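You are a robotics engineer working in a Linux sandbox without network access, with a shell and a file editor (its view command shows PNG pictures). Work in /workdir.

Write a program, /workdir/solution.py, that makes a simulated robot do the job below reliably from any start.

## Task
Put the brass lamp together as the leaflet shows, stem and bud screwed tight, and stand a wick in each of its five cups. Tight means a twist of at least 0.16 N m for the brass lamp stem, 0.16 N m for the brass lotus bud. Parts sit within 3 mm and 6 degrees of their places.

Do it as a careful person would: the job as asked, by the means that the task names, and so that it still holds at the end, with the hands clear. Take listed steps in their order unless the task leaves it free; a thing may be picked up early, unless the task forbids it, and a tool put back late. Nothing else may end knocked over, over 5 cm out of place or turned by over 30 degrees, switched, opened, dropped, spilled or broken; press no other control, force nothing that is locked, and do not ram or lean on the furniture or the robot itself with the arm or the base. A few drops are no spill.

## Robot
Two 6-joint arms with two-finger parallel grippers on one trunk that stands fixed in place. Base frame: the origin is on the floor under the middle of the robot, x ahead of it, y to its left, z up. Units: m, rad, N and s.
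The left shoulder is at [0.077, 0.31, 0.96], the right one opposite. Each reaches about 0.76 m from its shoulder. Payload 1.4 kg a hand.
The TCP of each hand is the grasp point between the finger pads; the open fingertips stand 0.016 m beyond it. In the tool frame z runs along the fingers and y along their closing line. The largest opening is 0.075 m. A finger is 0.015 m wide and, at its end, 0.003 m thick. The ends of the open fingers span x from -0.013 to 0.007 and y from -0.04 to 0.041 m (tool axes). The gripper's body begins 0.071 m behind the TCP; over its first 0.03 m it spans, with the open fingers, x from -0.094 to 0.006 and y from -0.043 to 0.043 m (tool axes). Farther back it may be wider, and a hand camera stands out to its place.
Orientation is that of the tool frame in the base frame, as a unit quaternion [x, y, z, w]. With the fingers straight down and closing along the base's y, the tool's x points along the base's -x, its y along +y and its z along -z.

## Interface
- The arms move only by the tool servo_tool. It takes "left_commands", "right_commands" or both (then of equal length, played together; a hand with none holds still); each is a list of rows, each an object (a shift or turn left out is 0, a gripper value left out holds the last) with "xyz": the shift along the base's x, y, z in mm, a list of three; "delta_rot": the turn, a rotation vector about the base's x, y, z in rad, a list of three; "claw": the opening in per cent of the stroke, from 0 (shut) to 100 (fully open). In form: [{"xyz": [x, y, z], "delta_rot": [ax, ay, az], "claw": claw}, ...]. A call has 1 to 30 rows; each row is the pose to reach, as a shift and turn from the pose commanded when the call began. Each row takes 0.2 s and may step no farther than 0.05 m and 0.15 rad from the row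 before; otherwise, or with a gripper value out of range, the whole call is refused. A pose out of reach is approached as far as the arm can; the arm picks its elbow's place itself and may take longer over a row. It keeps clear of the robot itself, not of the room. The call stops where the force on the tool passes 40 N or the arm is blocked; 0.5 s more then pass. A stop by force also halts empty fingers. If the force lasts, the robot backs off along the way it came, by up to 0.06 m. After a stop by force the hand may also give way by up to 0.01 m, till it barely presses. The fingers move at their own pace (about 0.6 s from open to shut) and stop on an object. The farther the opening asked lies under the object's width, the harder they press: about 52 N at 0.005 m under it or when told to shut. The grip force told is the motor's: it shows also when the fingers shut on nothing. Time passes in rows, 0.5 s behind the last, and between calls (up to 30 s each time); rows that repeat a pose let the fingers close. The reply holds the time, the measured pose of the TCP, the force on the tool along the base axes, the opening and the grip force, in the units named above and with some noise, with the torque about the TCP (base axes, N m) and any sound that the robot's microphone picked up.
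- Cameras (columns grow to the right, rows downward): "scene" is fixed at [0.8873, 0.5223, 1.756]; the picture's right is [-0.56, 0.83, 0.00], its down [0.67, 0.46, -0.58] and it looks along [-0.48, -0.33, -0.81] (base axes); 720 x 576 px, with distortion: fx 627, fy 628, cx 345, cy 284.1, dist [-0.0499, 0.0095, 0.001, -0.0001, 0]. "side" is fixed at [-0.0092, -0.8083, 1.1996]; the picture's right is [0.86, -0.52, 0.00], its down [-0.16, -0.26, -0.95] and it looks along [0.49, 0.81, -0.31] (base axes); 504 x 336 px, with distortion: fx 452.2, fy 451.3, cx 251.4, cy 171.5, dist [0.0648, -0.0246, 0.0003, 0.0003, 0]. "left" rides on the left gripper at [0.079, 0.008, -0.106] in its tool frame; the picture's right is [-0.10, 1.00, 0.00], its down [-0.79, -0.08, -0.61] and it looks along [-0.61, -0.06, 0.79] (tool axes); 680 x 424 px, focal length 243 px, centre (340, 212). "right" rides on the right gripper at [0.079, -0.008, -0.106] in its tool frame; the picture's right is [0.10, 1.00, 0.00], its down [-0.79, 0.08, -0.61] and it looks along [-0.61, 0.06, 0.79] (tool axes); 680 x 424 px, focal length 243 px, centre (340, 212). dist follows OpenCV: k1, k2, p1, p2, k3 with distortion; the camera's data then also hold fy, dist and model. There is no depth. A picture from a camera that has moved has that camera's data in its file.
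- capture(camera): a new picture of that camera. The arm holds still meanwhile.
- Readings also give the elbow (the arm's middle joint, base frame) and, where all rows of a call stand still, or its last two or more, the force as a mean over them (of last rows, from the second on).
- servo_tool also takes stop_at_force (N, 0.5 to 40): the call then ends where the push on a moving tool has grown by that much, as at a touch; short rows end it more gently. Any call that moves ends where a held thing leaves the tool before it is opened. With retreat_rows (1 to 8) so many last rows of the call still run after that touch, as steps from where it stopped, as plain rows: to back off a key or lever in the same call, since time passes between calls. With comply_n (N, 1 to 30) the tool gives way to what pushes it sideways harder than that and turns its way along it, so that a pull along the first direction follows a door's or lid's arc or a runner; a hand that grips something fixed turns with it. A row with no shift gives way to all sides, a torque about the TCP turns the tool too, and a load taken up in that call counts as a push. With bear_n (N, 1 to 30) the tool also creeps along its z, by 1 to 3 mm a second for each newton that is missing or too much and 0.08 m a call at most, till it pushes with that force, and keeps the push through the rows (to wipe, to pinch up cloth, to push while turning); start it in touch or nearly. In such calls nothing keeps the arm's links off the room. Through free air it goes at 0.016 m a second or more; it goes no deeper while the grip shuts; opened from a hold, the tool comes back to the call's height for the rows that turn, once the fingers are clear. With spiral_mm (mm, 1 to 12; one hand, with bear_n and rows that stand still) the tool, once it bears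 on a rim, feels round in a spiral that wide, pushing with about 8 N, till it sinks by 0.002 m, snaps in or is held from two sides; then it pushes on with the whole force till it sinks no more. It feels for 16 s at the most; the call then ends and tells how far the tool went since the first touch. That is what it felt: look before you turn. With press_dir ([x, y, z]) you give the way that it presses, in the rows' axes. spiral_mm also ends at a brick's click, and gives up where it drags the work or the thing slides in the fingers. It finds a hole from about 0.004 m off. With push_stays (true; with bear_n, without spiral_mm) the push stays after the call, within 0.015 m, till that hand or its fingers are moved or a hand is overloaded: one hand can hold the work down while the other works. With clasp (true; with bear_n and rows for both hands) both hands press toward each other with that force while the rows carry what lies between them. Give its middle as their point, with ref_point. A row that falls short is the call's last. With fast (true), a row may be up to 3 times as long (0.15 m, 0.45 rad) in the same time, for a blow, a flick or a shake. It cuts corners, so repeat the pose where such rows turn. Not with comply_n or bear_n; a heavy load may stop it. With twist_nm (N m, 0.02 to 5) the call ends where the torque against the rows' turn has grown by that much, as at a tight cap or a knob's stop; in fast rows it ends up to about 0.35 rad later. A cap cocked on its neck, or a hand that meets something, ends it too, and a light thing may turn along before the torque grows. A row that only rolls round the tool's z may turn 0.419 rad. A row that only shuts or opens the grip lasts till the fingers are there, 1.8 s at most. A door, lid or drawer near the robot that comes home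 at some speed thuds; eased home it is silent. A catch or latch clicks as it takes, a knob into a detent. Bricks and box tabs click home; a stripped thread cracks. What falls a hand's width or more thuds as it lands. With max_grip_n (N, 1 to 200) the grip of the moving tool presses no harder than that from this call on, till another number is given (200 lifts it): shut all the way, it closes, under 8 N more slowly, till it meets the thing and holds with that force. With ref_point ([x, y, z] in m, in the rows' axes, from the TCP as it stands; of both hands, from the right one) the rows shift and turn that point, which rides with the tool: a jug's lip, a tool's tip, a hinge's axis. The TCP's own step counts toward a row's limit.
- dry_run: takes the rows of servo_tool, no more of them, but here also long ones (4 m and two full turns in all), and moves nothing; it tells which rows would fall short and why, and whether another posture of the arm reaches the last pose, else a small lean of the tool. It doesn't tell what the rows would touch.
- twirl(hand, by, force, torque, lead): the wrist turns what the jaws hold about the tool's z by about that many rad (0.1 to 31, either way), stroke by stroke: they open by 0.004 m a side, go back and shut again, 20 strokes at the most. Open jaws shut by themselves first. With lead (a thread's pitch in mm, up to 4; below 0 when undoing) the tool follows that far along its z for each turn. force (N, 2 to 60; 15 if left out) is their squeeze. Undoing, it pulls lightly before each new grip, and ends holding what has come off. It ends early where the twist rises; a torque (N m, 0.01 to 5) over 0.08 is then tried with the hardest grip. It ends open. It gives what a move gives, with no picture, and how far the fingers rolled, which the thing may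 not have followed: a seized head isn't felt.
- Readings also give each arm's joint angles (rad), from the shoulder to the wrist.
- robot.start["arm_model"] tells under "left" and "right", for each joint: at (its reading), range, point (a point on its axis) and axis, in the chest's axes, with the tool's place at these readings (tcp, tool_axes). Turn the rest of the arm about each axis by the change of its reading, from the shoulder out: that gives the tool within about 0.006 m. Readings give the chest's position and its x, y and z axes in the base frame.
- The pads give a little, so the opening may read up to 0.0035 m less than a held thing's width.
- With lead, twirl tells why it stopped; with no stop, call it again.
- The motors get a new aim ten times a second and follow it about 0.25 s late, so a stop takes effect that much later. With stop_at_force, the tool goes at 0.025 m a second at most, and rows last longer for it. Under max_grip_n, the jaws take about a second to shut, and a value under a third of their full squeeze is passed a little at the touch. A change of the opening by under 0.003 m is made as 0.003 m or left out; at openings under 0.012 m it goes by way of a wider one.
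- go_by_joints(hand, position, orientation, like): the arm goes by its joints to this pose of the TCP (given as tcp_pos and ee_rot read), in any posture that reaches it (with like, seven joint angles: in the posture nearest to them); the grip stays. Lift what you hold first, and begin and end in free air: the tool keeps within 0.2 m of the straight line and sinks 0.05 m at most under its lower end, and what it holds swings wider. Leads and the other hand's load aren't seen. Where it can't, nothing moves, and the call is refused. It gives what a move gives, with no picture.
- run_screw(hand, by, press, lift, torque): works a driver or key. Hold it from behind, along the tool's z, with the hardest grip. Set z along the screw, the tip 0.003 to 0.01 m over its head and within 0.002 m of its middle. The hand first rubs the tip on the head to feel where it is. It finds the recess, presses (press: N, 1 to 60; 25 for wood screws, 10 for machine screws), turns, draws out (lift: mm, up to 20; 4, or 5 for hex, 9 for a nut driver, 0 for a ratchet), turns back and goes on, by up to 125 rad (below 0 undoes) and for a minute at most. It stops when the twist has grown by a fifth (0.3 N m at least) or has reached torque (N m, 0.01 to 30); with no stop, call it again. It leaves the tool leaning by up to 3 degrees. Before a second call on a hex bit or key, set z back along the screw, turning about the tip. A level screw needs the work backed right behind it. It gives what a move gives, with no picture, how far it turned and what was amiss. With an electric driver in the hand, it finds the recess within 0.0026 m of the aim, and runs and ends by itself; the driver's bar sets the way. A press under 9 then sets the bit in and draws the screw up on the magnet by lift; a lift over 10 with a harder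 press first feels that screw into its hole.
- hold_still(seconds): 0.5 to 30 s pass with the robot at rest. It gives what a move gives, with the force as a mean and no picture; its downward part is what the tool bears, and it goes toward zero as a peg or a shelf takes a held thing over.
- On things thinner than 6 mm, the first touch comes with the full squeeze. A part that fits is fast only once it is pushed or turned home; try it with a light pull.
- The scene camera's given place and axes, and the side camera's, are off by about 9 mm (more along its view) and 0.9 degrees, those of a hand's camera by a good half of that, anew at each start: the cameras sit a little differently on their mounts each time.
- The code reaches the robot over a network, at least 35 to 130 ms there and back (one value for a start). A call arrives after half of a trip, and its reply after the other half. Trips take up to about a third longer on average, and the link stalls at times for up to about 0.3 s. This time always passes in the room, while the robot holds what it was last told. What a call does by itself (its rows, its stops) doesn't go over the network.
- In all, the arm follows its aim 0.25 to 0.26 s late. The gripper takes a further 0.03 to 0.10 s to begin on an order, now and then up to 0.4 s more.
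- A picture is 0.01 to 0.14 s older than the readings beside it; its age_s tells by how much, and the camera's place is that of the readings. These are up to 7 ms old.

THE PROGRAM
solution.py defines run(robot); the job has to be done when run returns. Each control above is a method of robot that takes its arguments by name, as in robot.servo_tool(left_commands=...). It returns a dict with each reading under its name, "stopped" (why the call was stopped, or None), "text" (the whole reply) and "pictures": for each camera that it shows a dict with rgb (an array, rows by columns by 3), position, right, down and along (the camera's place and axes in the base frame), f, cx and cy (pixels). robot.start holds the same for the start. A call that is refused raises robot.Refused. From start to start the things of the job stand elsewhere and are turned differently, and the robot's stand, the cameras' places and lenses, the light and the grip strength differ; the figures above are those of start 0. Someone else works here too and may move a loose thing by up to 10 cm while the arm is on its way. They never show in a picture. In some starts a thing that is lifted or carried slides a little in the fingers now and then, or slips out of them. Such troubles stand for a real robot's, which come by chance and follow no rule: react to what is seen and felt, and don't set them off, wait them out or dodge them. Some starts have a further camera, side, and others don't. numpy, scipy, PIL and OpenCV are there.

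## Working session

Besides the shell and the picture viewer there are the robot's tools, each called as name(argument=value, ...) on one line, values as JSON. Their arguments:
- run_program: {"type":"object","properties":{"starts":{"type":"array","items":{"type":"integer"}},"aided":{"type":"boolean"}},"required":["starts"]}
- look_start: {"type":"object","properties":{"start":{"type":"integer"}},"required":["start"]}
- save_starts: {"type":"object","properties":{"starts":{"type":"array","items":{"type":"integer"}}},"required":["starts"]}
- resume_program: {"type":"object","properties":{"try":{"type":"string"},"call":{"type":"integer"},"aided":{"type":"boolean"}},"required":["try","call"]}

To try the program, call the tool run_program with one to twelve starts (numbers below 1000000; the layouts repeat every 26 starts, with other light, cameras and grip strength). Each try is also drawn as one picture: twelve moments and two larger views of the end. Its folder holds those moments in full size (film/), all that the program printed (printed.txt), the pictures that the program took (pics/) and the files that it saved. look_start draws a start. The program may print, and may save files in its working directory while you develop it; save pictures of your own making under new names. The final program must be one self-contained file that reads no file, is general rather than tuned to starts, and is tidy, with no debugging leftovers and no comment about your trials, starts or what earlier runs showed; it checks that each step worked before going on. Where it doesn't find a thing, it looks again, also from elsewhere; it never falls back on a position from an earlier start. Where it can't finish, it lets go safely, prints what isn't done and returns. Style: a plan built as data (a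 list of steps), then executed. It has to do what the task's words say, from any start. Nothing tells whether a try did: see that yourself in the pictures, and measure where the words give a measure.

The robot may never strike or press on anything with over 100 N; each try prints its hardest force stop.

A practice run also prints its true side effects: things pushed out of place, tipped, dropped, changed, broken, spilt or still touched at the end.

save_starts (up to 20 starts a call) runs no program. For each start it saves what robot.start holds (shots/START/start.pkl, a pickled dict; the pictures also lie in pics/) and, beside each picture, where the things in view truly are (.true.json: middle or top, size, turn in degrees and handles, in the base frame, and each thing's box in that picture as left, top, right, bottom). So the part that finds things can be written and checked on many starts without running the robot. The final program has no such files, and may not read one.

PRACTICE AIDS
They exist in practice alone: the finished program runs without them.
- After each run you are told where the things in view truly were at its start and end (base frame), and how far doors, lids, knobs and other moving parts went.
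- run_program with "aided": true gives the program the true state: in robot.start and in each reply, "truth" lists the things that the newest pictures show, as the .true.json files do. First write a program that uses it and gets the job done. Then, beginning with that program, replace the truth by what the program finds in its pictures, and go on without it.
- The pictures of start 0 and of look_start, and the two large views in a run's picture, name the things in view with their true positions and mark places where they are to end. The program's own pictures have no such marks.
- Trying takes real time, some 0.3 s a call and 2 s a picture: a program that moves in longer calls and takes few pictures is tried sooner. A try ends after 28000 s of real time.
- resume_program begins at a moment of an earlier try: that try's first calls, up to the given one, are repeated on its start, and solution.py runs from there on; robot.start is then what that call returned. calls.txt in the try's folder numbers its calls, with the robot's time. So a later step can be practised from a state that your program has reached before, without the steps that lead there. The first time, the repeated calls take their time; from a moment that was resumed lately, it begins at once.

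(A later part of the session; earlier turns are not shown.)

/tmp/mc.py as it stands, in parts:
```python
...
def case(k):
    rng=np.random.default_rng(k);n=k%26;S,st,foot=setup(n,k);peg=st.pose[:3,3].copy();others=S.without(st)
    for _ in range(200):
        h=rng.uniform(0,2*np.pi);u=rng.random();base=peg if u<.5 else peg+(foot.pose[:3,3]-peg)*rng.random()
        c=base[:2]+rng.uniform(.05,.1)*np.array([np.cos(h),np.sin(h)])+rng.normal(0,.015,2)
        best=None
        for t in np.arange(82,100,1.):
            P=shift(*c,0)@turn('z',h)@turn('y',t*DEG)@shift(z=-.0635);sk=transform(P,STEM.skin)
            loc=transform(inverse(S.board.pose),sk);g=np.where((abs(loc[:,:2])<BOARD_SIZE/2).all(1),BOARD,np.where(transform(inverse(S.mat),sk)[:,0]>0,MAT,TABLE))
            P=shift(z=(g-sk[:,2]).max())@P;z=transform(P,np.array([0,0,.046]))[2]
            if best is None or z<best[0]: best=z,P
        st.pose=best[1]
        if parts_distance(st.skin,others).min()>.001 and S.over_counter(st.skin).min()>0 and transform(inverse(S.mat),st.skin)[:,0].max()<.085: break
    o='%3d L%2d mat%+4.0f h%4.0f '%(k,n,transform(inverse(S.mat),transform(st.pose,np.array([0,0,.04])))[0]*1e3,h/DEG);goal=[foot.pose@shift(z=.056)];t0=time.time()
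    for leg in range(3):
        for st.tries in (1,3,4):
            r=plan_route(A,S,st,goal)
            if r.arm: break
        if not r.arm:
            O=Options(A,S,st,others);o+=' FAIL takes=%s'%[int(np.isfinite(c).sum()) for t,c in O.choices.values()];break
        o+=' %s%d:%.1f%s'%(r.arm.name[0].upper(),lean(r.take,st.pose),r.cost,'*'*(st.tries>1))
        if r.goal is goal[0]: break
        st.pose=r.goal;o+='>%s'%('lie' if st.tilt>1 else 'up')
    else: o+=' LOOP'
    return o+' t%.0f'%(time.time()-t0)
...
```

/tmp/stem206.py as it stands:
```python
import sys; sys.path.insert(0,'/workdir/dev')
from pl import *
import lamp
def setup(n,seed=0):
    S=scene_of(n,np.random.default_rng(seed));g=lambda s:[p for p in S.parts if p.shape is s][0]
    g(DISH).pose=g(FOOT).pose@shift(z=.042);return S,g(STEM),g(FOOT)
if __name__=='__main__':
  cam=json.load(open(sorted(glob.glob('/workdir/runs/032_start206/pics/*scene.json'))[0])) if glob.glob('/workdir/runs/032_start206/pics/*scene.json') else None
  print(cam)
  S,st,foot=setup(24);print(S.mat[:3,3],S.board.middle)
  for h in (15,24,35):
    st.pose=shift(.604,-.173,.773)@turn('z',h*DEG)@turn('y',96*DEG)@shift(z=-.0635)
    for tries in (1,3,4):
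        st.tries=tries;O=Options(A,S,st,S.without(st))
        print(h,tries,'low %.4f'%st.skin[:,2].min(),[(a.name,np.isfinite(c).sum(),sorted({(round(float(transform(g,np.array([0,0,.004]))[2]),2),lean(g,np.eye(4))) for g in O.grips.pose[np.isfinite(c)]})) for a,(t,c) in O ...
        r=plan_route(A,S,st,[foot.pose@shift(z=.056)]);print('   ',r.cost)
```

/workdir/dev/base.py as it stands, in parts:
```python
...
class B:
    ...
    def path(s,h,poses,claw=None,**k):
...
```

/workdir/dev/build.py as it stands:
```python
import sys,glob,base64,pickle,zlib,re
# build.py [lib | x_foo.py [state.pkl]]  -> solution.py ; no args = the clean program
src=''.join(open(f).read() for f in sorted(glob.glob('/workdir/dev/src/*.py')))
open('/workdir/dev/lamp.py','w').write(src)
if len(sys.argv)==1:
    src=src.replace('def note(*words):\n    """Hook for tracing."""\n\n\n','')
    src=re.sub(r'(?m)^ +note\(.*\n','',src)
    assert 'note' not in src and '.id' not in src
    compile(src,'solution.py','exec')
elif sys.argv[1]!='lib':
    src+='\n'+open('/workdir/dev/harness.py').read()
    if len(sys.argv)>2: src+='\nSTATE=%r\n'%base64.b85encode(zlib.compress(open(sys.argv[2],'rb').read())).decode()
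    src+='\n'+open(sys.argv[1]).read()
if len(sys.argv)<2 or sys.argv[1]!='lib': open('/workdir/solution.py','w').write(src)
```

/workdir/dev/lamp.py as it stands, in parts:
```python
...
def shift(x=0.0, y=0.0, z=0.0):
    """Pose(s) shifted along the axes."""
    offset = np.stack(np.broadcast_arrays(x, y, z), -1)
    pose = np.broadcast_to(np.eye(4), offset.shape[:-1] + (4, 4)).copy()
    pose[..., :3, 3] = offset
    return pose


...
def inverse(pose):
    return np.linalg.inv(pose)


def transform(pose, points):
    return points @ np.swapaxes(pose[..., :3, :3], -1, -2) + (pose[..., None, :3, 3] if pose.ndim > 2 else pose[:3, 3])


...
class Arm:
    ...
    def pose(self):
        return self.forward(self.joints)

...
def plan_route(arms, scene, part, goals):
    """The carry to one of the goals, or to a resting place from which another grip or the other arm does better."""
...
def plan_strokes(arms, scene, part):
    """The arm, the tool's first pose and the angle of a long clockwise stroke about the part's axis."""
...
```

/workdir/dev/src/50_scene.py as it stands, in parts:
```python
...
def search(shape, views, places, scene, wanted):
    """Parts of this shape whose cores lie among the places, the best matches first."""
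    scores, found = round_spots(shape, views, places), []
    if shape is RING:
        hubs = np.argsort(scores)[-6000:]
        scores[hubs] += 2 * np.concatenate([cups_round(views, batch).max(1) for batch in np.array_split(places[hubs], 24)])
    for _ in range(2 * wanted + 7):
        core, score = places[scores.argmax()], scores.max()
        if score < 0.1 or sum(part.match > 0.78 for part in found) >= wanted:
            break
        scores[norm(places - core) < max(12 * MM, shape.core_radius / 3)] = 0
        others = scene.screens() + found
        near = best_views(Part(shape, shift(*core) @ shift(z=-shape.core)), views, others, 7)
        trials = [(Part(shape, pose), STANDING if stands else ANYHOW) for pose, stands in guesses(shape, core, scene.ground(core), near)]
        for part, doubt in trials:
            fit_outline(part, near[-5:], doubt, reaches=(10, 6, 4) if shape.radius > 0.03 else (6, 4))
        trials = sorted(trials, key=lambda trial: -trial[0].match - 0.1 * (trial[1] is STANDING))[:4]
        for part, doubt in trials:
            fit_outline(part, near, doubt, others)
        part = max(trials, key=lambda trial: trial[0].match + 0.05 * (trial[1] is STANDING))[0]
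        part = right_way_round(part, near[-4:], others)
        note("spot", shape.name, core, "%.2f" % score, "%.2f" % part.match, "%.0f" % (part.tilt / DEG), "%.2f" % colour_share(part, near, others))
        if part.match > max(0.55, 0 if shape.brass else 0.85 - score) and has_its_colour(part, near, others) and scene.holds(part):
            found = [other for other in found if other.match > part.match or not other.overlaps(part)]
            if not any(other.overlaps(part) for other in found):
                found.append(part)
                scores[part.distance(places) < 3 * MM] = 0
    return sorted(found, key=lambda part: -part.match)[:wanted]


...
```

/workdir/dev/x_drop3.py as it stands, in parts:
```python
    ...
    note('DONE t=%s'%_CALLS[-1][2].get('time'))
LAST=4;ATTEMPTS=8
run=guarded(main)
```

```bash
cd /workdir/dev; export OMP_NUM_THREADS=1 OPENBLAS_NUM_THREADS=1; sed -i 's/hubs = np.argsort(scores)\[-6000:\]/hubs = np.sort(np.argsort(scores)[-6000:])/' src/50_scene.py; python build.py lib; (python mem.py 026_start4 > /tmp/a.txt 2>&1 &); cat > /tmp/norm.py <<'E'
import sys; sys.path.insert(0,'/workdir/dev');sys.path.insert(0,'/tmp')
from stem206 import *
o=[]
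for n in range(26):
    S,st,foot=setup(n);goal=[foot.pose@shift(z=.056)];r=plan_route(A,S,st,goal);h=lambda T:int(1e3*transform(inverse(st.pose)@T,np.array([0,0,.004]))[2])
    s='%d:%d%s'%(n,h(r.take),'' if r.goal is goal[0] else 'relay');st.pose=goal[0];a,f,sw=plan_strokes(A,S,st);o.append(s+'/%d'%h(f))
print(' '.join(o))
E
timeout 60 python /tmp/norm.py; sed -i "s/o+=' %s%d:%.1f%s'%(r.arm.name\[0\].upper(),/o+=' %s%d:%.1f%s'%('base'*int(transform(inverse(st.pose)@r.take,np.array([0,0,.004]))[2]<.022)+r.arm.name[0].upper(),/" /tmp/mc.py; timeout 45 python /tmp/mc.py 'range(40)' | grep -E 'base|FAIL|LOOP'; cat /tmp/a.txt | grep -E 'search|^stem|^ring'
```

```text
0:92/92 1:92/92 2:92/92 3:92/92 4:92/92 5:92/92 6:92/92 7:92/92 8:92/92 9:92/92 10:92/91 11:92/92 12:92/92 13:92/92 14:92/92 15:93/92 16:92/92 17:92/92 18:92/92 19:92/92 20:92/92 21:92/92 22:92/92 23:92/92 24:92/92 25:92/92
  6 L 6 mat -43 h 352  baseR120:22.9*>lie L60:5.8 t4
 11 L11 mat  -4 h 334  baseR135:17.2>lie L-60:3.1 t2
 13 L13 mat -87 h 311  baseR-45:10.2 t4
 14 L14 mat -58 h 299  R135:16.8>lie baseL60:10.4 t14
```

```bash
cd /workdir/dev; sed -i 's/ATTEMPTS=8/ATTEMPTS=5/' x_drop3.py; python build.py x_drop3.py; cp -r src src_bak14; sleep 15; cat /tmp/a.txt | grep -E 'search|^stem|^ring'
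```

```text
search rss 235 hwm 235 2.0s
search rss 238 hwm 238 1.2s
search rss 256 hwm 326 33.5s
search rss 256 hwm 256 3.0s
search rss 304 hwm 304 7.0s
search rss 318 hwm 318 7.8s
ring [ 0.444  -0.1151  0.7719] 0.87
stem [ 0.5045 -0.1987  0.8281] 0.95
```

run_program(starts=[206,200,202,208], aided=true)

```text
start 206: the program ran to its end; ended at 298 s after 137 calls; force stops 0; side effects: plant small was pushed out of place; picture: runs/034_start206/film.png
truly, at the start (base frame, m): brass lamp foot middle [0.459, 0.173, 0.784], turned 67.0 degrees; brass drip dish middle [0.499, -0.001, 0.771], turned -90.0 degrees; five-cup lamp ring middle [0.46, -0.121, 0.772], turned -90.0 degrees; cotton wick middle [0.334, -0.167, 0.766], turned 81.0 degrees; cotton wick middle [0.389, 0.061, 0.779], turned 65.0 degrees; cotton wick middle [0.396, -0.269, 0.756], turned 172.0 degrees; cotton wick middle [0.535, -0.249, 0.766], turned 48.0 degrees; cotton wick middle [0.604, -0.207, 0.762], turned 93.0 degrees; brass lamp stem middle [0.529, -0.201, 0.827], turned -90.0 degrees; brass lotus bud middle [0.468, -0.233, 0.777], turned -168.0 degrees; lamp parts board middle [0.459, -0.086, 0.762], turned -90.0 degrees; small potted plant middle [0.673, -0.164, 0.825], turned -90.0 degrees
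truly, at the end (base frame, m): brass lamp foot middle [0.458, 0.174, 0.784], turned 68.0 degrees; brass drip dish middle [0.458, 0.173, 0.799], turned -87.0 degrees; five-cup lamp ring middle [0.46, -0.121, 0.772], turned -90.0 degrees; cotton wick middle [0.334, -0.167, 0.766], turned 81.0 degrees; cotton wick middle [0.389, 0.061, 0.779], turned 65.0 degrees; cotton wick middle [0.396, -0.269, 0.756], turned 172.0 degrees; cotton wick middle [0.535, -0.249, 0.766], turned 48.0 degrees; cotton wick middle [0.604, -0.207, 0.762], turned 93.0 degrees; brass lamp stem middle [0.458, 0.174, 0.873], turned -133.0 degrees; brass lotus bud middle [0.468, -0.233, 0.777], turned -168.0 degrees; lamp parts board middle [0.459, -0.086, 0.762], turned -90.0 degrees; yellow sari doll middle [0.692, 0.051, 0.841], turned 90.0 degrees; lamp leaflet middle [0.465, 0.48, 0.883], turned -88.0 degrees; clay dancer figurine middle [0.641, 0.387, 0.823], turned 2.0 degrees; sponge middle [0.4, -0.59, 0.766]
truly, parts that move: rose-frocked doll rider turns from -70 (shut) to 70 (open) degrees: -0 at the start, -0 to -0 on the way, -0 at the end; blue-frocked doll rider turns from -70 (shut) to 70 (open) degrees: -0 at the start, -0 to -0 on the way, -0 at the end; lights switch turns from 0 (shut) to 24 (open) degrees: 24 at the start, 24 to 24 on the way, 24 at the end; carousel switch turns from 0 (shut) to 24 (open) degrees: -0 at the start, -0 to -0 on the way, -0 at the end; speed dial turns from 0 (shut) to 120 (open) degrees: 60 at the start, 60 to 60 on the way, 60 at the end; umbrella switch turns from 0 (shut) to 24 (open) degrees: -0 at the start, -0 to -0 on the way, -0 at the end; swing switch turns from 0 (shut) to 24 (open) degrees: -0 at the start, -0 to -0 on the way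, -0 at the end
stand the stem on the foot: test drop of the stem

start 200: the program ran to its end; ended at 313 s after 140 calls; force stops 0; side effects: plant small was pushed out of place; picture: runs/034_start200/film.png
truly, at the start (base frame, m): brass lamp foot middle [0.466, 0.106, 0.784], turned 100.0 degrees; brass drip dish middle [0.445, -0.06, 0.771], turned -90.0 degrees; five-cup lamp ring middle [0.405, -0.18, 0.772], turned -90.0 degrees; cotton wick middle [0.525, -0.105, 0.768], turned -80.0 degrees; cotton wick middle [0.518, -0.202, 0.779], turned 136.0 degrees; cotton wick middle [0.435, -0.283, 0.779], turned 51.0 degrees; cotton wick middle [0.264, -0.002, 0.756], turned -91.0 degrees; cotton wick middle [0.353, 0.022, 0.766], turned 141.0 degrees; brass lamp stem middle [0.475, -0.26, 0.827], turned -90.0 degrees; brass lotus bud middle [0.542, -0.244, 0.769], turned 65.0 degrees; sponge middle [0.35, -0.64, 0.766]; lamp parts board middle [0.405, -0.145, 0.762], turned -90.0 degrees; yellow sari doll middle [0.642, 0.001, 0.841], turned 90.0 degrees; carousel switch middle [0.624, -0.479, 0.802], turned to -0.0 degrees (shut 0.0, open 24.0); lights switch middle [0.625, -0.526, 0.802], turned to 24.0 degrees (shut 0.0, open 24.0); umbrella switch middle [0.624, -0.432, 0.802], turned to -0.0 degrees (shut 0.0, open 24.0)
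truly, at the end (base frame, m): brass lamp foot middle [0.466, 0.106, 0.784], turned 100.0 degrees; brass drip dish middle [0.466, 0.105, 0.799], turned -81.0 degrees; five-cup lamp ring middle [0.406, -0.18, 0.772], turned -90.0 degrees; cotton wick middle [0.525, -0.105, 0.768], turned -80.0 degrees; cotton wick middle [0.498, -0.215, 0.771], turned 124.0 degrees; cotton wick middle [0.435, -0.283, 0.779], turned 51.0 degrees; cotton wick middle [0.264, -0.002, 0.756], turned -91.0 degrees; cotton wick middle [0.34, 0.041, 0.756], turned -131.0 degrees; brass lamp stem middle [0.466, 0.106, 0.873], turned -95.0 degrees; brass lotus bud middle [0.543, -0.242, 0.769], turned 65.0 degrees; yellow sari doll middle [0.642, 0.001, 0.841], turned 90.0 degrees; lamp parts board middle [0.405, -0.145, 0.762], turned -90.0 degrees; clay dancer figurine middle [0.591, 0.337, 0.823], turned 2.0 degrees; sponge middle [0.35, -0.64, 0.766]; small potted plant middle [0.66, -0.213, 0.825], turned -158.0 degrees; blue-frocked doll rider middle [0.806, 0.059, 0.868], turned to -0.0 degrees (shut -70.0, open 70.0)
truly, parts that move: carousel switch turns from 0 (shut) to 24 (open) degrees: -0 at the start, -0 to -0 on the way, -0 at the end; lights switch turns from 0 (shut) to 24 (open) degrees: 24 at the start, 24 to 24 on the way, 24 at the end; umbrella switch turns from 0 (shut) to 24 (open) degrees: -0 at the start, -0 to -0 on the way, -0 at the end; swing switch turns from 0 (shut) to 24 (open) degrees: -0 at the start, -0 to -0 on the way, -0 at the end; blue-frocked doll rider turns from -70 (shut) to 70 (open) degrees: -0 at the start, -0 to -0 on the way, -0 at the end; rose-frocked doll rider turns from -70 (shut) to 70 (open) degrees: -0 at the start, -0 to -0 on the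 way, -0 at the end; canopy tassel turns from -60 (shut) to 60 (open) degrees: 0 at the start, 0 to 0 on the way, 0 at the end
stand the stem on the foot: test drop of the stem

start 202: the program ran to its end; ended at 338 s after 146 calls; force stops 0; side effects: none; picture: runs/034_start202/film.png
truly, at the start (base frame, m): brass lamp foot middle [0.522, 0.095, 0.784], turned -61.0 degrees; brass drip dish middle [0.491, -0.093, 0.771], turned -85.0 degrees; five-cup lamp ring middle [0.461, -0.215, 0.772], turned -85.0 degrees; cotton wick middle [0.594, -0.189, 0.763], turned -97.0 degrees; cotton wick middle [0.378, -0.066, 0.779], turned 136.0 degrees; cotton wick middle [0.531, -0.339, 0.766], turned -142.0 degrees; cotton wick middle [0.346, -0.206, 0.779], turned -55.0 degrees; cotton wick middle [0.392, -0.322, 0.779], turned 43.0 degrees; brass lamp stem middle [0.537, -0.29, 0.827], turned -85.0 degrees; brass lotus bud middle [0.55, -0.235, 0.777], turned 77.0 degrees; lamp parts board middle [0.458, -0.181, 0.762], turned -85.0 degrees; small potted plant middle [0.673, -0.264, 0.825], turned -90.0 degrees; lamp leaflet middle [0.464, 0.436, 0.883], turned -92.0 degrees
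truly, at the end (base frame, m): brass lamp foot middle [0.522, 0.095, 0.784], turned -61.0 degrees; brass drip dish middle [0.522, 0.096, 0.799], turned -58.0 degrees; five-cup lamp ring middle [0.461, -0.215, 0.772], turned -85.0 degrees; cotton wick middle [0.594, -0.189, 0.763], turned -97.0 degrees; cotton wick middle [0.378, -0.066, 0.779], turned 136.0 degrees; cotton wick middle [0.531, -0.339, 0.766], turned -142.0 degrees; cotton wick middle [0.346, -0.206, 0.779], turned -55.0 degrees; cotton wick middle [0.392, -0.322, 0.779], turned 43.0 degrees; brass lamp stem middle [0.522, 0.095, 0.873], turned 140.0 degrees; brass lotus bud middle [0.55, -0.231, 0.777], turned 96.0 degrees; yellow sari doll middle [0.692, -0.049, 0.841], turned 90.0 degrees; clay dancer figurine middle [0.641, 0.287, 0.823], turned 2.0 degrees; lamp parts board middle [0.458, -0.181, 0.762], turned -85.0 degrees; lamp leaflet middle [0.464, 0.436, 0.883], turned -92.0 degrees; blue-frocked doll rider middle [0.856, 0.009, 0.868], turned to -0.0 degrees (shut -70.0, open 70.0); sponge middle [0.4, -0.69, 0.766]
truly, parts that move: blue-frocked doll rider turns from -70 (shut) to 70 (open) degrees: -0 at the start, -0 to -0 on the way, -0 at the end; rose-frocked doll rider turns from -70 (shut) to 70 (open) degrees: -0 at the start, -0 to -0 on the way, -0 at the end; umbrella switch turns from 0 (shut) to 24 (open) degrees: -0 at the start, -0 to -0 on the way, -0 at the end; swing switch turns from 0 (shut) to 24 (open) degrees: -0 at the start, -0 to -0 on the way, -0 at the end; carousel switch turns from 0 (shut) to 24 (open) degrees: -0 at the start, -0 to -0 on the way, -0 at the end; lights switch turns from 0 (shut) to 24 (open) degrees: 24 at the start, 24 to 24 on the way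, 24 at the end; speed dial turns from 0 (shut) to 120 (open) degrees: 60 at the start, 60 to 60 on the way, 60 at the end
stand the stem on the foot: test drop of the stem

start 208: the program ran to its end; ended at 403 s after 176 calls; force stops 0; side effects: plant small was pushed out of place; plant small is still touched; picture: runs/034_start208/film.png
truly, at the start (base frame, m): brass lamp foot middle [0.552, 0.174, 0.784], turned -66.0 degrees; brass drip dish middle [0.595, -0.01, 0.771], turned -90.0 degrees; five-cup lamp ring middle [0.555, -0.13, 0.772], turned -90.0 degrees; cotton wick middle [0.501, 0.054, 0.779], turned 169.0 degrees; cotton wick middle [0.456, 0.032, 0.779], turned 176.0 degrees; cotton wick middle [0.428, -0.196, 0.766], turned -43.0 degrees; cotton wick middle [0.455, -0.261, 0.766], turned -61.0 degrees; cotton wick middle [0.551, -0.237, 0.779], turned -89.0 degrees; brass lamp stem middle [0.625, -0.21, 0.827], turned -90.0 degrees; brass lotus bud middle [0.47, -0.123, 0.777], turned -165.0 degrees; sponge middle [0.5, -0.59, 0.766]; lamp parts board middle [0.555, -0.095, 0.762], turned -90.0 degrees
truly, at the end (base frame, m): brass lamp foot middle [0.552, 0.174, 0.784], turned -67.0 degrees; brass drip dish middle [0.552, 0.173, 0.799], turned -74.0 degrees; five-cup lamp ring middle [0.534, -0.123, 0.772], turned -84.0 degrees; cotton wick middle [0.46, 0.054, 0.779], turned 176.0 degrees; cotton wick middle [0.418, 0.027, 0.779], turned -178.0 degrees; cotton wick middle [0.419, -0.197, 0.766], turned -50.0 degrees; cotton wick middle [0.455, -0.261, 0.766], turned -61.0 degrees; cotton wick middle [0.541, -0.23, 0.779], turned -83.0 degrees; brass lamp stem middle [0.552, 0.174, 0.873], turned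 141.0 degrees; brass lotus bud middle [0.449, -0.126, 0.777], turned -158.0 degrees; small potted plant middle [0.649, 0.034, 0.819], turned -47.0 degrees; lamp parts board middle [0.53, -0.088, 0.762], turned -84.0 degrees; yellow sari doll middle [0.792, 0.051, 0.841], turned 90.0 degrees; clay dancer figurine middle [0.741, 0.387, 0.823], turned 2.0 degrees; lamp leaflet middle [0.549, 0.515, 0.883], turned -85.0 degrees; blue-frocked doll rider middle [0.956, 0.109, 0.868], turned to -0.0 degrees (shut -70.0, open 70.0)
truly, parts that move: carousel switch turns from 0 (shut) to 24 (open) degrees: -0 at the start, -0 to -0 on the way, -0 at the end; lights switch turns from 0 (shut) to 24 (open) degrees: 24 at the start, 24 to 24 on the way, 24 at the end; umbrella switch turns from 0 (shut) to 24 (open) degrees: -0 at the start, -0 to -0 on the way, -0 at the end; swing switch turns from 0 (shut) to 24 (open) degrees: -0 at the start, -0 to -0 on the way, -0 at the end; rose-frocked doll rider turns from -70 (shut) to 70 (open) degrees: -0 at the start, -0 to -0 on the way, -0 at the end; blue-frocked doll rider turns from -70 (shut) to 70 (open) degrees: -0 at the start, -0 to -0 on the way, -0 at the end
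stand the stem on the foot: test drop of the stem
stand the stem on the foot: the hand is blocked
stand the stem on the foot: the stem is no longer there
```

```bash
cd /workdir; ls runs | tail -15; for s in 206 200 208 202; do echo == $s; cat runs/034_start$s/printed.txt | head -60; done
```

```text
033_start206
033_start208
034_start200
034_start202
034_start206
034_start208
case_102_stem
case_78_wick
case_79_wick
case_83_wick
case_84_wick
case_86_dish
case_86_ring
case_90_ring
case_92_dish
== 206
stand the stem on the foot: test drop of the stem
== 200
stand the stem on the foot: test drop of the stem
== 208
stand the stem on the foot: test drop of the stem
stand the stem on the foot: the hand is blocked
stand the stem on the foot: the stem is no longer there
== 202
stand the stem on the foot: test drop of the stem
```

```bash
cd /workdir/dev; ls; wc -l src/*; cat x_drop3.py
```

```text
a_tmp.py
ap.py
axial.py
ba.py
ba0.py
ba1.py
ba2.py
ba3.py
ba_004_start15.pkl
ba_004_start4.pkl
base.py
basin.py
basin2.py
blk.py
build.py
cal0.py
cal1.py
cal2.py
cal3.py
cal3_007_start14.pkl
cal3_007_start17.pkl
cal3_007_start25.pkl
cal3_007_start5.pkl
cal3_007_start8.pkl
cal3_019_start0.pkl
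cal3_019_start1.pkl
cal3_019_start12.pkl
cal3_019_start2.pkl
cal3_019_start20.pkl
cal3_019_start3.pkl
cal3_019_start4.pkl
cal3_019_start6.pkl
cal3_019_start7.pkl
cal3_019_start9.pkl
cal_006_start12.pkl
cal_006_start4.pkl
cal_006_start6.pkl
cal_007_start0.pkl
cal_007_start1.pkl
cal_007_start12.pkl
cal_007_start14.pkl
cal_007_start17.pkl
cal_007_start2.pkl
cal_007_start25.pkl
cal_007_start3.pkl
cal_007_start5.pkl
cal_007_start7.pkl
cal_007_start8.pkl
cal_007_start9.pkl
cases.py
cview.py
det.py
det14.pkl
det3_007_start14.pkl
det3_007_start17.pkl
det3_007_start25.pkl
det3_007_start5.pkl
det3_007_start8.pkl
det3_019_start0.pkl
det3_019_start1.pkl
det3_019_start12.pkl
det3_019_start2.pkl
det3_019_start20.pkl
det3_019_start3.pkl
det3_019_start4.pkl
det3_019_start6.pkl
det3_019_start7.pkl
det3_019_start9.pkl
det_006_start4.pkl
det_006_start6.pkl
det_007_start0.pkl
det_007_start1.pkl
det_007_start12.pkl
det_007_start14.pkl
det_007_start17.pkl
det_007_start2.pkl
det_007_start25.pkl
det_007_start3.pkl
det_007_start5.pkl
det_007_start7.pkl
det_007_start8.pkl
det_007_start9.pkl
drops.py
dry.py
ed.py
ev.py
fake.py
fing.py
fing2.py
fing_data.pkl
fing_fit.pkl
fit.py
fit2.py
fric.py
fric2.pkl
fric2.py
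fric3.pkl
fric3.py
fric4.py
fric5.py
fric6.py
fric7.py
glob2.py
glob3.py
glob4.py
glob5.py
glob_fit.py
harness.py
held.py
inj.py
kfit.py
kin.py
lamp.py
lamp_old.py
mem.py
miss.py
mk8.py
mont.py
obs_004_start15.pkl
obs_004_start4.pkl
off.py
pba_004_start15.pkl
pba_004_start4.pkl
pl.py
prof.py
prof_bud.pkl
prof_dish.pkl
prof_foot.pkl
prof_ring.pkl
prof_stem.pkl
prof_wick.pkl
s8.pkl
scoop0.py
scoop1.py
scoop2.py
sheet.py
slips.py
solution_028.py
solution_032.py
sp.py
src
src_bak1
src_bak10
src_bak11
src_bak12
src_bak13
src_bak14
src_bak2
src_bak3
src_bak4
src_bak5
src_bak6
src_bak7
src_bak8
src_bak9
surv.py
t1.py
t10.py
t11.py
t12.py
t2.py
t3.py
t4.py
t5.py
t6.py
t7.py
t8.py
t9.py
thr.py
thr2.py
thr3.py
tq.py
vs_truth.py
wk.py
x_c2.py
x_close.py
x_dish.py
x_drop.py
x_drop2.py
x_drop3.py
x_f1.py
x_f2.py
x_job.py
x_m1.py
x_m2.py
x_m3.py
x_m4.py
x_peck.py
x_peck2.py
x_peck3.py
x_probe.py
x_survey.py
xlib.py
   112 src/00_head.py
   225 src/10_arm.py
   149 src/20_view.py
   164 src/30_calibration.py
   212 src/40_shapes.py
   272 src/50_scene.py
   265 src/60_planning.py
    81 src/65_paths.py
   583 src/70_job.py
  2063 total
_send=Arm.send;_lift=Job.lift
_D=dict(done=False)
def _lift2(self,arm):
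    _lift(self,arm)
    if arm.held and arm.held.shape is STEM and not _D['done']:
        _D['done']=True;rng=np.random.default_rng(int(abs(arm.offset).sum()*1e7))
        h=rng.uniform(-.7,.9);p=arm.pose@arm.held.pose
        goal=p@shift(z=.09);goal=shift(*goal[:3,3])@shift(.03*np.cos(h),.03*np.sin(h),-.01)@turn('z',h)@turn('y',.3)@turn('z',-h)@shift(*-goal[:3,3])@arm.pose
        arm.withdraw(goal);aims=[arm.aim]
        _send(arm,aims*3,arm.width+.012)
        note('INJECT stem',(arm.pose@arm.held.pose)[:3,3],'tilt %.0f'%(arm.held.moved(arm.pose).tilt/DEG))
        arm.withdraw(shift(z=.03)@arm.pose@shift(z=-.04));_send(arm,[arm.aim],0)
        raise Trouble('test drop of the stem')
Job.lift=_lift2
def main(robot):
    job=Job(robot)
    for number in range(0,min(len(PLAN),LAST)):
        note('STEP',PLAN[number][0],'t=%s'%(_CALLS[-1][2].get('time') if _CALLS else 0))
        if not carry_out(job,*PLAN[number]):
            print('FAILED',PLAN[number][0]);note('FAILED');return
        checkpoint('s%d'%(number+1),(number+1,job))
    note('DONE t=%s'%_CALLS[-1][2].get('time'))
LAST=4;ATTEMPTS=5
run=guarded(main)
```

```bash
cd /workdir; for s in 206 200 208 202; do echo == $s; ls runs/034_start$s; cut -c1-220 runs/034_start$s/out.txt | head -70; done
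```

```text
== 206
calls.txt
film
film.png
log.pkl
out.txt
pics
printed.txt
solution.py
state_s1_36.pkl
state_s2_36.pkl
state_s3_67.pkl
state_s4_137.pkl
[0] STEP look the counter over t=0
[36] adjust 60.0 1620 369
[36] adjust 48.544179792719 1620 879
[36] adjust 39.27562319579715 1620 926
[36] adjust 31.77671523146436 1620 970
[36] adjust 25.709576290303986 1620 1020
[36] adjust 20.800838230519037 1620 1055
[36] adjust 16.829327181692996 1620 1077
[36] adjust 13.616098074976628 1620 1092
[36] adjust 11.016371883782677 1620 1096
[36] adjust 8.913012289830018 1620 1098
[36] adjust 7.211247851537043 1620 1101
[36] adjust 5.834401870581215 1620 1107
[36] adjust 4.72043755647451 1620 1109
[36] adjust 3.819162824030031 1620 1110
[36] adjust 3.089968779789704 1620 1111
[36] adjust 2.5 1620 1109
[36] adjust 8 1650 154
[36] adjust 6 1650 1461
[36] adjust 4 1650 1502
[36] adjust 3 1650 1502
[36] adjust 2.5 1650 1501
[36] adjust 2.5 1643 1526
[36] adjust 2.5 1643 1528
[36] adjust 2.5 1643 1529
[36] spot foot [ 0.4931 -0.0004  0.7746] 0.34 0.83 0 0.76
[36] spot foot [0.4588 0.1715 0.754 ] 0.32 0.92 0 0.90
[36] spot dish [0.497 0.    0.775] 0.34 0.96 0 0.84
[36] spot ring [ 0.465  -0.121   0.7715] 1.08 0.90 0 0.81
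[36] spot stem [ 0.531  -0.2004  0.804 ] 0.27 0.93 0 0.91
[36] spot bud [ 0.4175 -0.121   0.774 ] 0.39 0.58 32 0.57
[36] spot bud [ 0.47   -0.2235  0.7715] 0.38 0.96 90 0.89
[36] spot wick [ 0.5975 -0.2085  0.764 ] 0.50 0.97 94 0.96
[36] spot wick [0.39   0.0615 0.7765] 0.42 0.88 0 1.00
[36] spot wick [ 0.395  -0.2635  0.7615] 0.41 0.89 99 1.00
[36] spot wick [ 0.535 -0.251  0.764] 0.31 0.84 0 0.99
[36] spot wick [ 0.3325 -0.1685  0.764 ] 0.31 0.89 0 0.95
[36] survey [ 0.46  -0.086  0.764] [ 0.586  -0.0855  0.    ] 
   foot [0.4606 0.1731 0.7842] 0 0.92 
   dish [ 0.4999 -0.0013  0.7709] 0 0.96 
   ring [ 0.4651 -0.1216  0.7725] 0 0.90 
   stem [ 0.5306 -0.2011  0.8281] 0 0.93 
   bud [ 0.4698 -0.233   0.7767] 90 0.96 
   wick [ 0.6049 -0.2075  0.7631] 94 0.97 
   wick [ 0.3971 -0.2696  0.7563] 99 0.89 
   wick [ 0.3354 -0.1682  0.7658] 0 0.89 
   wick [0.39   0.0602 0.78  ] 0 0.88 
   wick [ 0.5368 -0.2491  0.7656] 0 0.84
[36] checkpoint s1
[36] STEP find the foot t=None
[36] checkpoint s2
[36] STEP put the dish on the foot t=None
[36] move right [ 0.15 -0.56  1.07] 2
[38] move left [ 0.4897 -0.0101  0.829 ] 5
[41] move left [ 0.4913 -0.0071  0.8307] 2
[43] refind dish [ 0.1 -0.8 -0.7  0.7  9.   1.8] tilt 0 match 0.92 colour 0.95 [17, 18]
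[43] route dish left 1.3 [ 0.224 -0.129 -0.966 -0.003  0.001  0.023] 35 
[43] move left [0.4864 0.0058 0.8351] 2
[45] refind dish [-0.5  1.  -0.8  0.2 -0.3  1.6] tilt 0 match 0.94 colour 0.96 [17, 18, 19]
[46] approach [ 0.1  0.3 -1.7  0.7  3.1  0.2]
[47] approach [ 1.3  0.   0.1 -2.1 -6.   0.9]
[48] approach [-0.4 -0.6 -0.   0.9  2.8 -1.7]
[49] gripped dish 23.5 [ 1.6 -0.1  0.  -2.2 -4.7  1.7]
[51] move left [0.4309 0.1563 0.9061] 2
[53] move left [0.3918 0.1786 0.9043] 2
[55] lamp [ -0.9  -2.7  -0.8   6.1  -7.2 -30.2] match 0.88 [20, 21]
[55] held dish [ 2.3  0.9 -1.5 16.7 18.8 33.3] match 0.91 w 23.4 [21]
[55] move left [0.4576 0.1709 0.8648] 2
[57] lamp [ 1.5  2.1  2.6 -0.9  1.7  2.1] match 0.84 [20, 21, 22]
[57] held dish [ 0.  -0.1 -0.3  1.9 -3.3 -0. ] match 0.94 w 23.4 [22]
== 200
calls.txt
film
film.png
log.pkl
out.txt
pics
printed.txt
solution.py
state_s1_36.pkl
state_s2_36.pkl
state_s3_65.pkl
state_s4_140.pkl
[0] STEP look the counter over t=0
[36] adjust 60.0 1648 237
[36] adjust 48.544179792719 1648 755
[36] adjust 39.27562319579715 1648 1093
[36] adjust 31.77671523146436 1648 1148
[36] adjust 25.709576290303986 1648 1149
[36] adjust 20.800838230519037 1648 1172
[36] adjust 16.829327181692996 1648 1190
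[36] adjust 13.616098074976628 1648 1211
[36] adjust 11.016371883782677 1648 1232
[36] adjust 8.913012289830018 1648 1242
[36] adjust 7.211247851537043 1648 1242
[36] adjust 5.834401870581215 1648 1240
[36] adjust 4.72043755647451 1648 1234
[36] adjust 3.819162824030031 1648 1235
[36] adjust 3.089968779789704 1648 1235
[36] adjust 2.5 1648 1233
[36] adjust 8 1822 764
[36] adjust 6 1822 1640
[36] adjust 4 1822 1655
[36] adjust 3 1822 1653
[36] adjust 2.5 1822 1647
[36] adjust 2.5 1864 1716
[36] adjust 2.5 1864 1720
[36] adjust 2.5 1864 1720
[36] spot foot [ 0.4331 -0.0584  0.7746] 0.34 0.77 1 0.85
[36] spot foot [0.4606 0.1066 0.754 ] 0.34 0.91 1 0.90
[36] spot dish [ 0.437 -0.058  0.775] 0.36 0.98 0 0.90
[36] spot ring [ 0.4075 -0.179   0.7715] 1.16 0.93 0 0.98
[36] spot stem [ 0.469  -0.2571  0.7765] 0.25 0.95 0 0.89
[36] spot bud [ 0.36  -0.179  0.774] 0.41 0.41 0 0.59
[36] spot bud [ 0.395  -0.1365  0.774 ] 0.37 0.54 32 0.63
[36] spot bud [ 0.4425 -0.154   0.774 ] 0.36 0.56 26 0.62
[36] spot bud [ 0.4425 -0.2065  0.774 ] 0.33 0.46 20 0.49
[36] spot bud [ 0.3925 -0.224   0.774 ] 0.32 0.46 27 0.56
[36] spot bud [ 0.3575 -0.169   0.7815] 0.26 0.39 50 0.58
[36] spot bud [ 0.545  -0.2465  0.769 ] 0.25 0.91 85 0.82
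[36] spot wick [ 0.525  -0.104   0.7665] 0.48 0.94 31 0.98
[36] spot wick [ 0.515  -0.2015  0.774 ] 0.43 0.75 19 0.81
[36] spot wick [ 0.43   -0.284   0.7765] 0.35 0.91 0 0.99
[36] spot wick [ 0.2675 -0.0015  0.759 ] 0.33 0.80 92 1.00
[36] spot wick [0.35  0.021 0.759] 0.26 0.78 0 0.96
[36] spot wick [0.475  0.0335 0.754 ] 0.24 0.50 47 0.94
[36] spot wick [ 0.435 -0.439  0.754] 0.20 0.69 89 1.00
[36] spot wick [0.4275 0.196  0.754 ] 0.20 0.66 43 1.00
[36] spot wick [ 0.465 -0.454  0.754] 0.20 0.39 99 1.00
[36] spot wick [0.3025 0.2535 0.754 ] 0.20 0.44 86 1.00
[36] spot wick [ 0.5625 -0.364   0.769 ] 0.19 0.60 90 0.93
[36] spot wick [ 0.385 -0.194  0.769] 0.19 0.58 41 0.50
[36] spot wick [ 0.4325 -0.179   0.769 ] 0.18 0.56 92 0.52
[36] spot wick [0.52  0.061 0.754] 0.18 0.69 75 0.99
[36] spot wick [0.3    0.0335 0.754 ] 0.18 0.50 97 0.99
[36] spot wick [0.345  0.2435 0.754 ] 0.17 0.60 100 1.00
[36] spot wick [ 0.435 -0.374  0.754] 0.16 0.52 103 1.00
[36] survey [ 0.4   -0.144  0.764] [ 0.532  -0.1434  0.    ] 
   foot [0.4635 0.1069 0.7846] 1 0.91 
   dish [ 0.4417 -0.0597  0.7716] 0 0.98 
   ring [ 0.4069 -0.18    0.7723] 0 0.93 
   stem [ 0.4723 -0.2602  0.8279] 0 0.95 
   bud [ 0.5394 -0.2445  0.7692] 85 0.91 
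   wick [ 0.5221 -0.1047  0.7687] 31 0.94 
   wick [ 0.4321 -0.2833  0.7798] 0 0.91 
   wick [ 0.2605 -0.0018  0.7569] 92 0.80 
   wick [0.3497 0.0214 0.7649] 0 0.78 
   wick [ 0.518  -0.2024  0.7808] 19 0.75
[36] checkpoint s1
[36] STEP find the foot t=None
[36] checkpoint s2
[36] STEP put the dish on the foot t=None
[36] move right [ 0.15 -0.56  1.07] 2
== 208
calls.txt
film
film.png
log.pkl
out.txt
pics
printed.txt
solution.py
state_s1_36.pkl
state_s2_36.pkl
state_s3_67.pkl
state_s4_176.pkl
[0] STEP look the counter over t=0
[36] adjust 60.0 2655 526
[36] adjust 48.544179792719 2655 1741
[36] adjust 39.27562319579715 2655 1818
[36] adjust 31.77671523146436 2655 1874
[36] adjust 25.709576290303986 2655 1922
[36] adjust 20.800838230519037 2655 1938
[36] adjust 16.829327181692996 2655 1951
[36] adjust 13.616098074976628 2655 1963
[36] adjust 11.016371883782677 2655 1973
[36] adjust 8.913012289830018 2655 1973
[36] adjust 7.211247851537043 2655 1976
[36] adjust 5.834401870581215 2655 1977
[36] adjust 4.72043755647451 2655 1975
[36] adjust 3.819162824030031 2655 1973
[36] adjust 3.089968779789704 2655 1971
[36] adjust 2.5 2655 1969
[36] adjust 8 1486 981
[36] adjust 6 1486 1361
[36] adjust 4 1486 1364
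[36] adjust 3 1486 1366
[36] adjust 2.5 1486 1364
[36] adjust 2.5 1513 1396
[36] adjust 2.5 1513 1407
[36] adjust 2.5 1513 1409
[36] spot foot [0.5528 0.1733 0.754 ] 0.31 0.94 0 0.85
[36] spot dish [ 0.591 -0.012  0.775] 0.28 0.96 1 0.87
[36] spot ring [ 0.564  -0.133   0.7715] 1.08 0.95 0 0.94
[36] spot stem [ 0.6255 -0.2111  0.7765] 0.27 0.95 0 0.88
[36] spot bud [ 0.474  -0.1255  0.7765] 0.40 0.92 91 0.94
[36] spot wick [0.459  0.0295 0.774 ] 0.51 0.93 0 1.00
[36] spot wick [ 0.5515 -0.2405  0.779 ] 0.45 0.91 0 1.00
[36] spot wick [0.5015 0.052  0.779 ] 0.41 0.88 0 1.00
[36] spot wick [ 0.429 -0.198  0.764] 0.36 0.86 0 0.99
[36] spot wick [ 0.564 -0.158  0.774] 0.25 0.71 110 0.57
[36] spot wick [ 0.4565 -0.263   0.764 ] 0.24 0.84 0 1.00
[36] survey [ 0.554 -0.098  0.764] [ 0.689  -0.0986  0.    ] 
   foot [0.5571 0.1733 0.7839] 0 0.94 
   dish [ 0.5991 -0.0123  0.7713] 1 0.96 
   ring [ 0.5633 -0.1324  0.7725] 0 0.95 
   stem [ 0.6286 -0.2129  0.828 ] 0 0.95 
   bud [ 0.4735 -0.1257  0.7758] 91 0.92 
   wick [0.4592 0.03   0.7804] 0 0.93 
   wick [ 0.554  -0.2396  0.7804] 0 0.91 
   wick [0.5044 0.0522 0.7801] 0 0.88 
   wick [ 0.4308 -0.1983  0.7661] 0 0.86 
   wick [ 0.4579 -0.2635  0.7658] 0 0.84
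[36] checkpoint s1
[36] STEP find the foot t=None
[36] checkpoint s2
[36] STEP put the dish on the foot t=None
[36] move right [ 0.15 -0.56  1.07] 2
[38] move left [ 0.5868 -0.0259  0.8215] 3
[41] move left [ 0.6    -0.0324  0.8261] 2
[43] refind dish [-0.7  1.1  0.5  2.6 11.7  3.2] tilt 0 match 0.97 colour 0.94 [17, 18]
[43] route dish left 1.3 [ 0.612 -0.354 -0.707 -0.005  0.003  0.022] 35 
[43] move left [0.5622 0.0072 0.8219] 2
[45] refind dish [ 0.4 -0.3  0.8 -0.5 -0.8  3.3] tilt 0 match 0.95 colour 0.94 [17, 18, 19]
[46] approach [ 0.8  0.8  0.3 -3.4 -2.5 -0.2]
[47] approach [ 1.5 -2.   0.6 -1.5  0.9 -3.5]
[48] approach [-1.6  1.1 -1.4  1.4  0.1  3.6]
[49] gripped dish 23.5 [ 1.6 -1.1  1.4 -1.3 -0.2 -3.6]
[51] move left [0.5615 0.1756 0.8644] 2
[53] move left [0.5091 0.1325 0.8453] 2
[55] lamp [ -0.2  -0.2   1.1   3.1  -2.9 -15.8] match 0.91 [20, 21]
[55] held dish [-0.1 -0.  -0.9 -6.7  4.2  0.1] match 0.84 w 23.5 [21]
[55] move left [0.5536 0.1737 0.8657] 2
[57] lamp [-0.5  0.2  0.   0.9 -0.6  0.4] match 0.89 [20, 21, 22]
[57] held dish [-0.6  0.1  0.2  4.1 -3.2 -0. ] match 0.91 w 23.5 [22]
[57] stud [ 0.   0.  -0.   0.9 -0.9 -0.8] 0.89 [-1.6  0.6 19.8]
== 202
calls.txt
film
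film.png
log.pkl
out.txt
pics
printed.txt
solution.py
state_s1_36.pkl
state_s2_36.pkl
state_s3_67.pkl
state_s4_146.pkl
[0] STEP look the counter over t=0
[36] adjust 60.0 1584 271
[36] adjust 48.544179792719 1584 713
[36] adjust 39.27562319579715 1584 922
[36] adjust 31.77671523146436 1584 1034
[36] adjust 25.709576290303986 1584 1089
[36] adjust 20.800838230519037 1584 1108
[36] adjust 16.829327181692996 1584 1116
[36] adjust 13.616098074976628 1584 1123
[36] adjust 11.016371883782677 1584 1128
[36] adjust 8.913012289830018 1584 1125
[36] adjust 7.211247851537043 1584 1128
[36] adjust 5.834401870581215 1584 1131
[36] adjust 4.72043755647451 1584 1132
[36] adjust 3.819162824030031 1584 1132
[36] adjust 3.089968779789704 1584 1130
[36] adjust 2.5 1584 1128
[36] adjust 8 1922 442
[36] adjust 6 1922 1598
[36] adjust 4 1922 1624
[36] adjust 3 1922 1621
[36] adjust 2.5 1922 1616
[36] adjust 2.5 1870 1621
[36] adjust 2.5 1870 1620
[36] adjust 2.5 1870 1620
[36] spot foot [0.5178 0.0933 0.7609] 0.37 0.91 0 0.89
[36] spot dish [ 0.494 -0.085  0.775] 0.36 0.97 1 0.90
[36] spot ring [ 0.4715 -0.213   0.7715] 1.01 0.94 0 0.96
[36] spot stem [ 0.5578 -0.2372  0.7765] 0.31 0.36 1 0.34
[36] spot stem [ 0.5453 -0.2872  0.8015] 0.25 0.95 0 0.87
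[36] spot bud [ 0.5565 -0.233   0.7765] 0.40 0.93 89 0.90
[36] spot wick [ 0.594  -0.1855  0.7665] 0.56 0.94 92 0.98
[36] spot wick [ 0.384  -0.063   0.7765] 0.53 0.91 0 0.99
[36] spot wick [ 0.399  -0.3205  0.779 ] 0.42 0.93 0 0.99
[36] spot wick [ 0.3515 -0.203   0.7765] 0.40 0.91 0 0.99
[36] spot wick [ 0.539 -0.338  0.764] 0.30 0.83 0 0.99
[36] survey [ 0.464 -0.178  0.764] [ 0.593  -0.1763  0.    ] 
   foot [0.5287 0.0985 0.7834] 0 0.91 
   dish [ 0.4978 -0.09    0.7712] 1 0.97 
   ring [ 0.4733 -0.2127  0.7723] 0 0.94 
   stem [ 0.5451 -0.2874  0.8279] 0 0.95 
   bud [ 0.5598 -0.2323  0.7748] 89 0.93 
   wick [ 0.6022 -0.186   0.7634] 92 0.94 
   wick [ 0.4    -0.3209  0.7803] 0 0.93 
   wick [ 0.3524 -0.2043  0.7802] 0 0.91 
   wick [ 0.3844 -0.0635  0.7804] 0 0.91 
   wick [ 0.5394 -0.337   0.7655] 0 0.83
[36] checkpoint s1
[36] STEP find the foot t=None
[36] checkpoint s2
[36] STEP put the dish on the foot t=None
[36] move right [ 0.15 -0.56  1.07] 2
[38] move left [ 0.4994 -0.0839  0.8304] 4
[41] move left [ 0.4907 -0.0775  0.8213] 2
[43] refind dish [-1.3  0.4  0.6  2.3 15.4  5.4] tilt 0 match 0.97 colour 0.93 [17, 18]
[43] route dish left 1.2 [ 0.383 -0.321 -0.866 -0.002  0.001  0.023] 35 
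[43] move left [ 0.4755 -0.0724  0.8309] 2
[45] refind dish [-0.1  0.4  0.3  0.  -1.1  5.5] tilt 0 match 0.97 colour 0.94 [17, 18, 19]
[46] approach [ 2.5 -0.8  0.2 -0.8 -4.1 -0.4]
[47] approach [-1.   0.5 -0.5  2.3  2.5  1.2]
[48] approach [-1.   0.1  0.  -1.2  0.1 -0.9]
[49] gripped dish 25.2 [ 1.9 -1.3 -0.4 -0.7  0.2  0.1]
[51] move left [0.5285 0.0828 0.9043] 2
[53] move left [0.4899 0.0882 0.8565] 2
[55] lamp [-1.3  0.7  1.8  1.8 -2.5 16.2] match 0.87 [20, 21]
[55] held dish [-0.  -0.  -0.3  0.2 -0.4  0. ] match 0.91 w 25.2 [21]
[55] move left [0.5278 0.0991 0.8646] 3
[57] lamp [-0.8 -0.4 -0.9  3.  -5.4 -0.1] match 0.89 [20, 21, 22]
[57] held dish [-0.1  0.1 -0.1  2.4  3.   0. ] match 0.95 w 25.2 [22]
[57] stud [ 0.   0.  -0.1  3.4 -7.3 -1.5] 0.90 [ 0.7  1.3 23.2]
```

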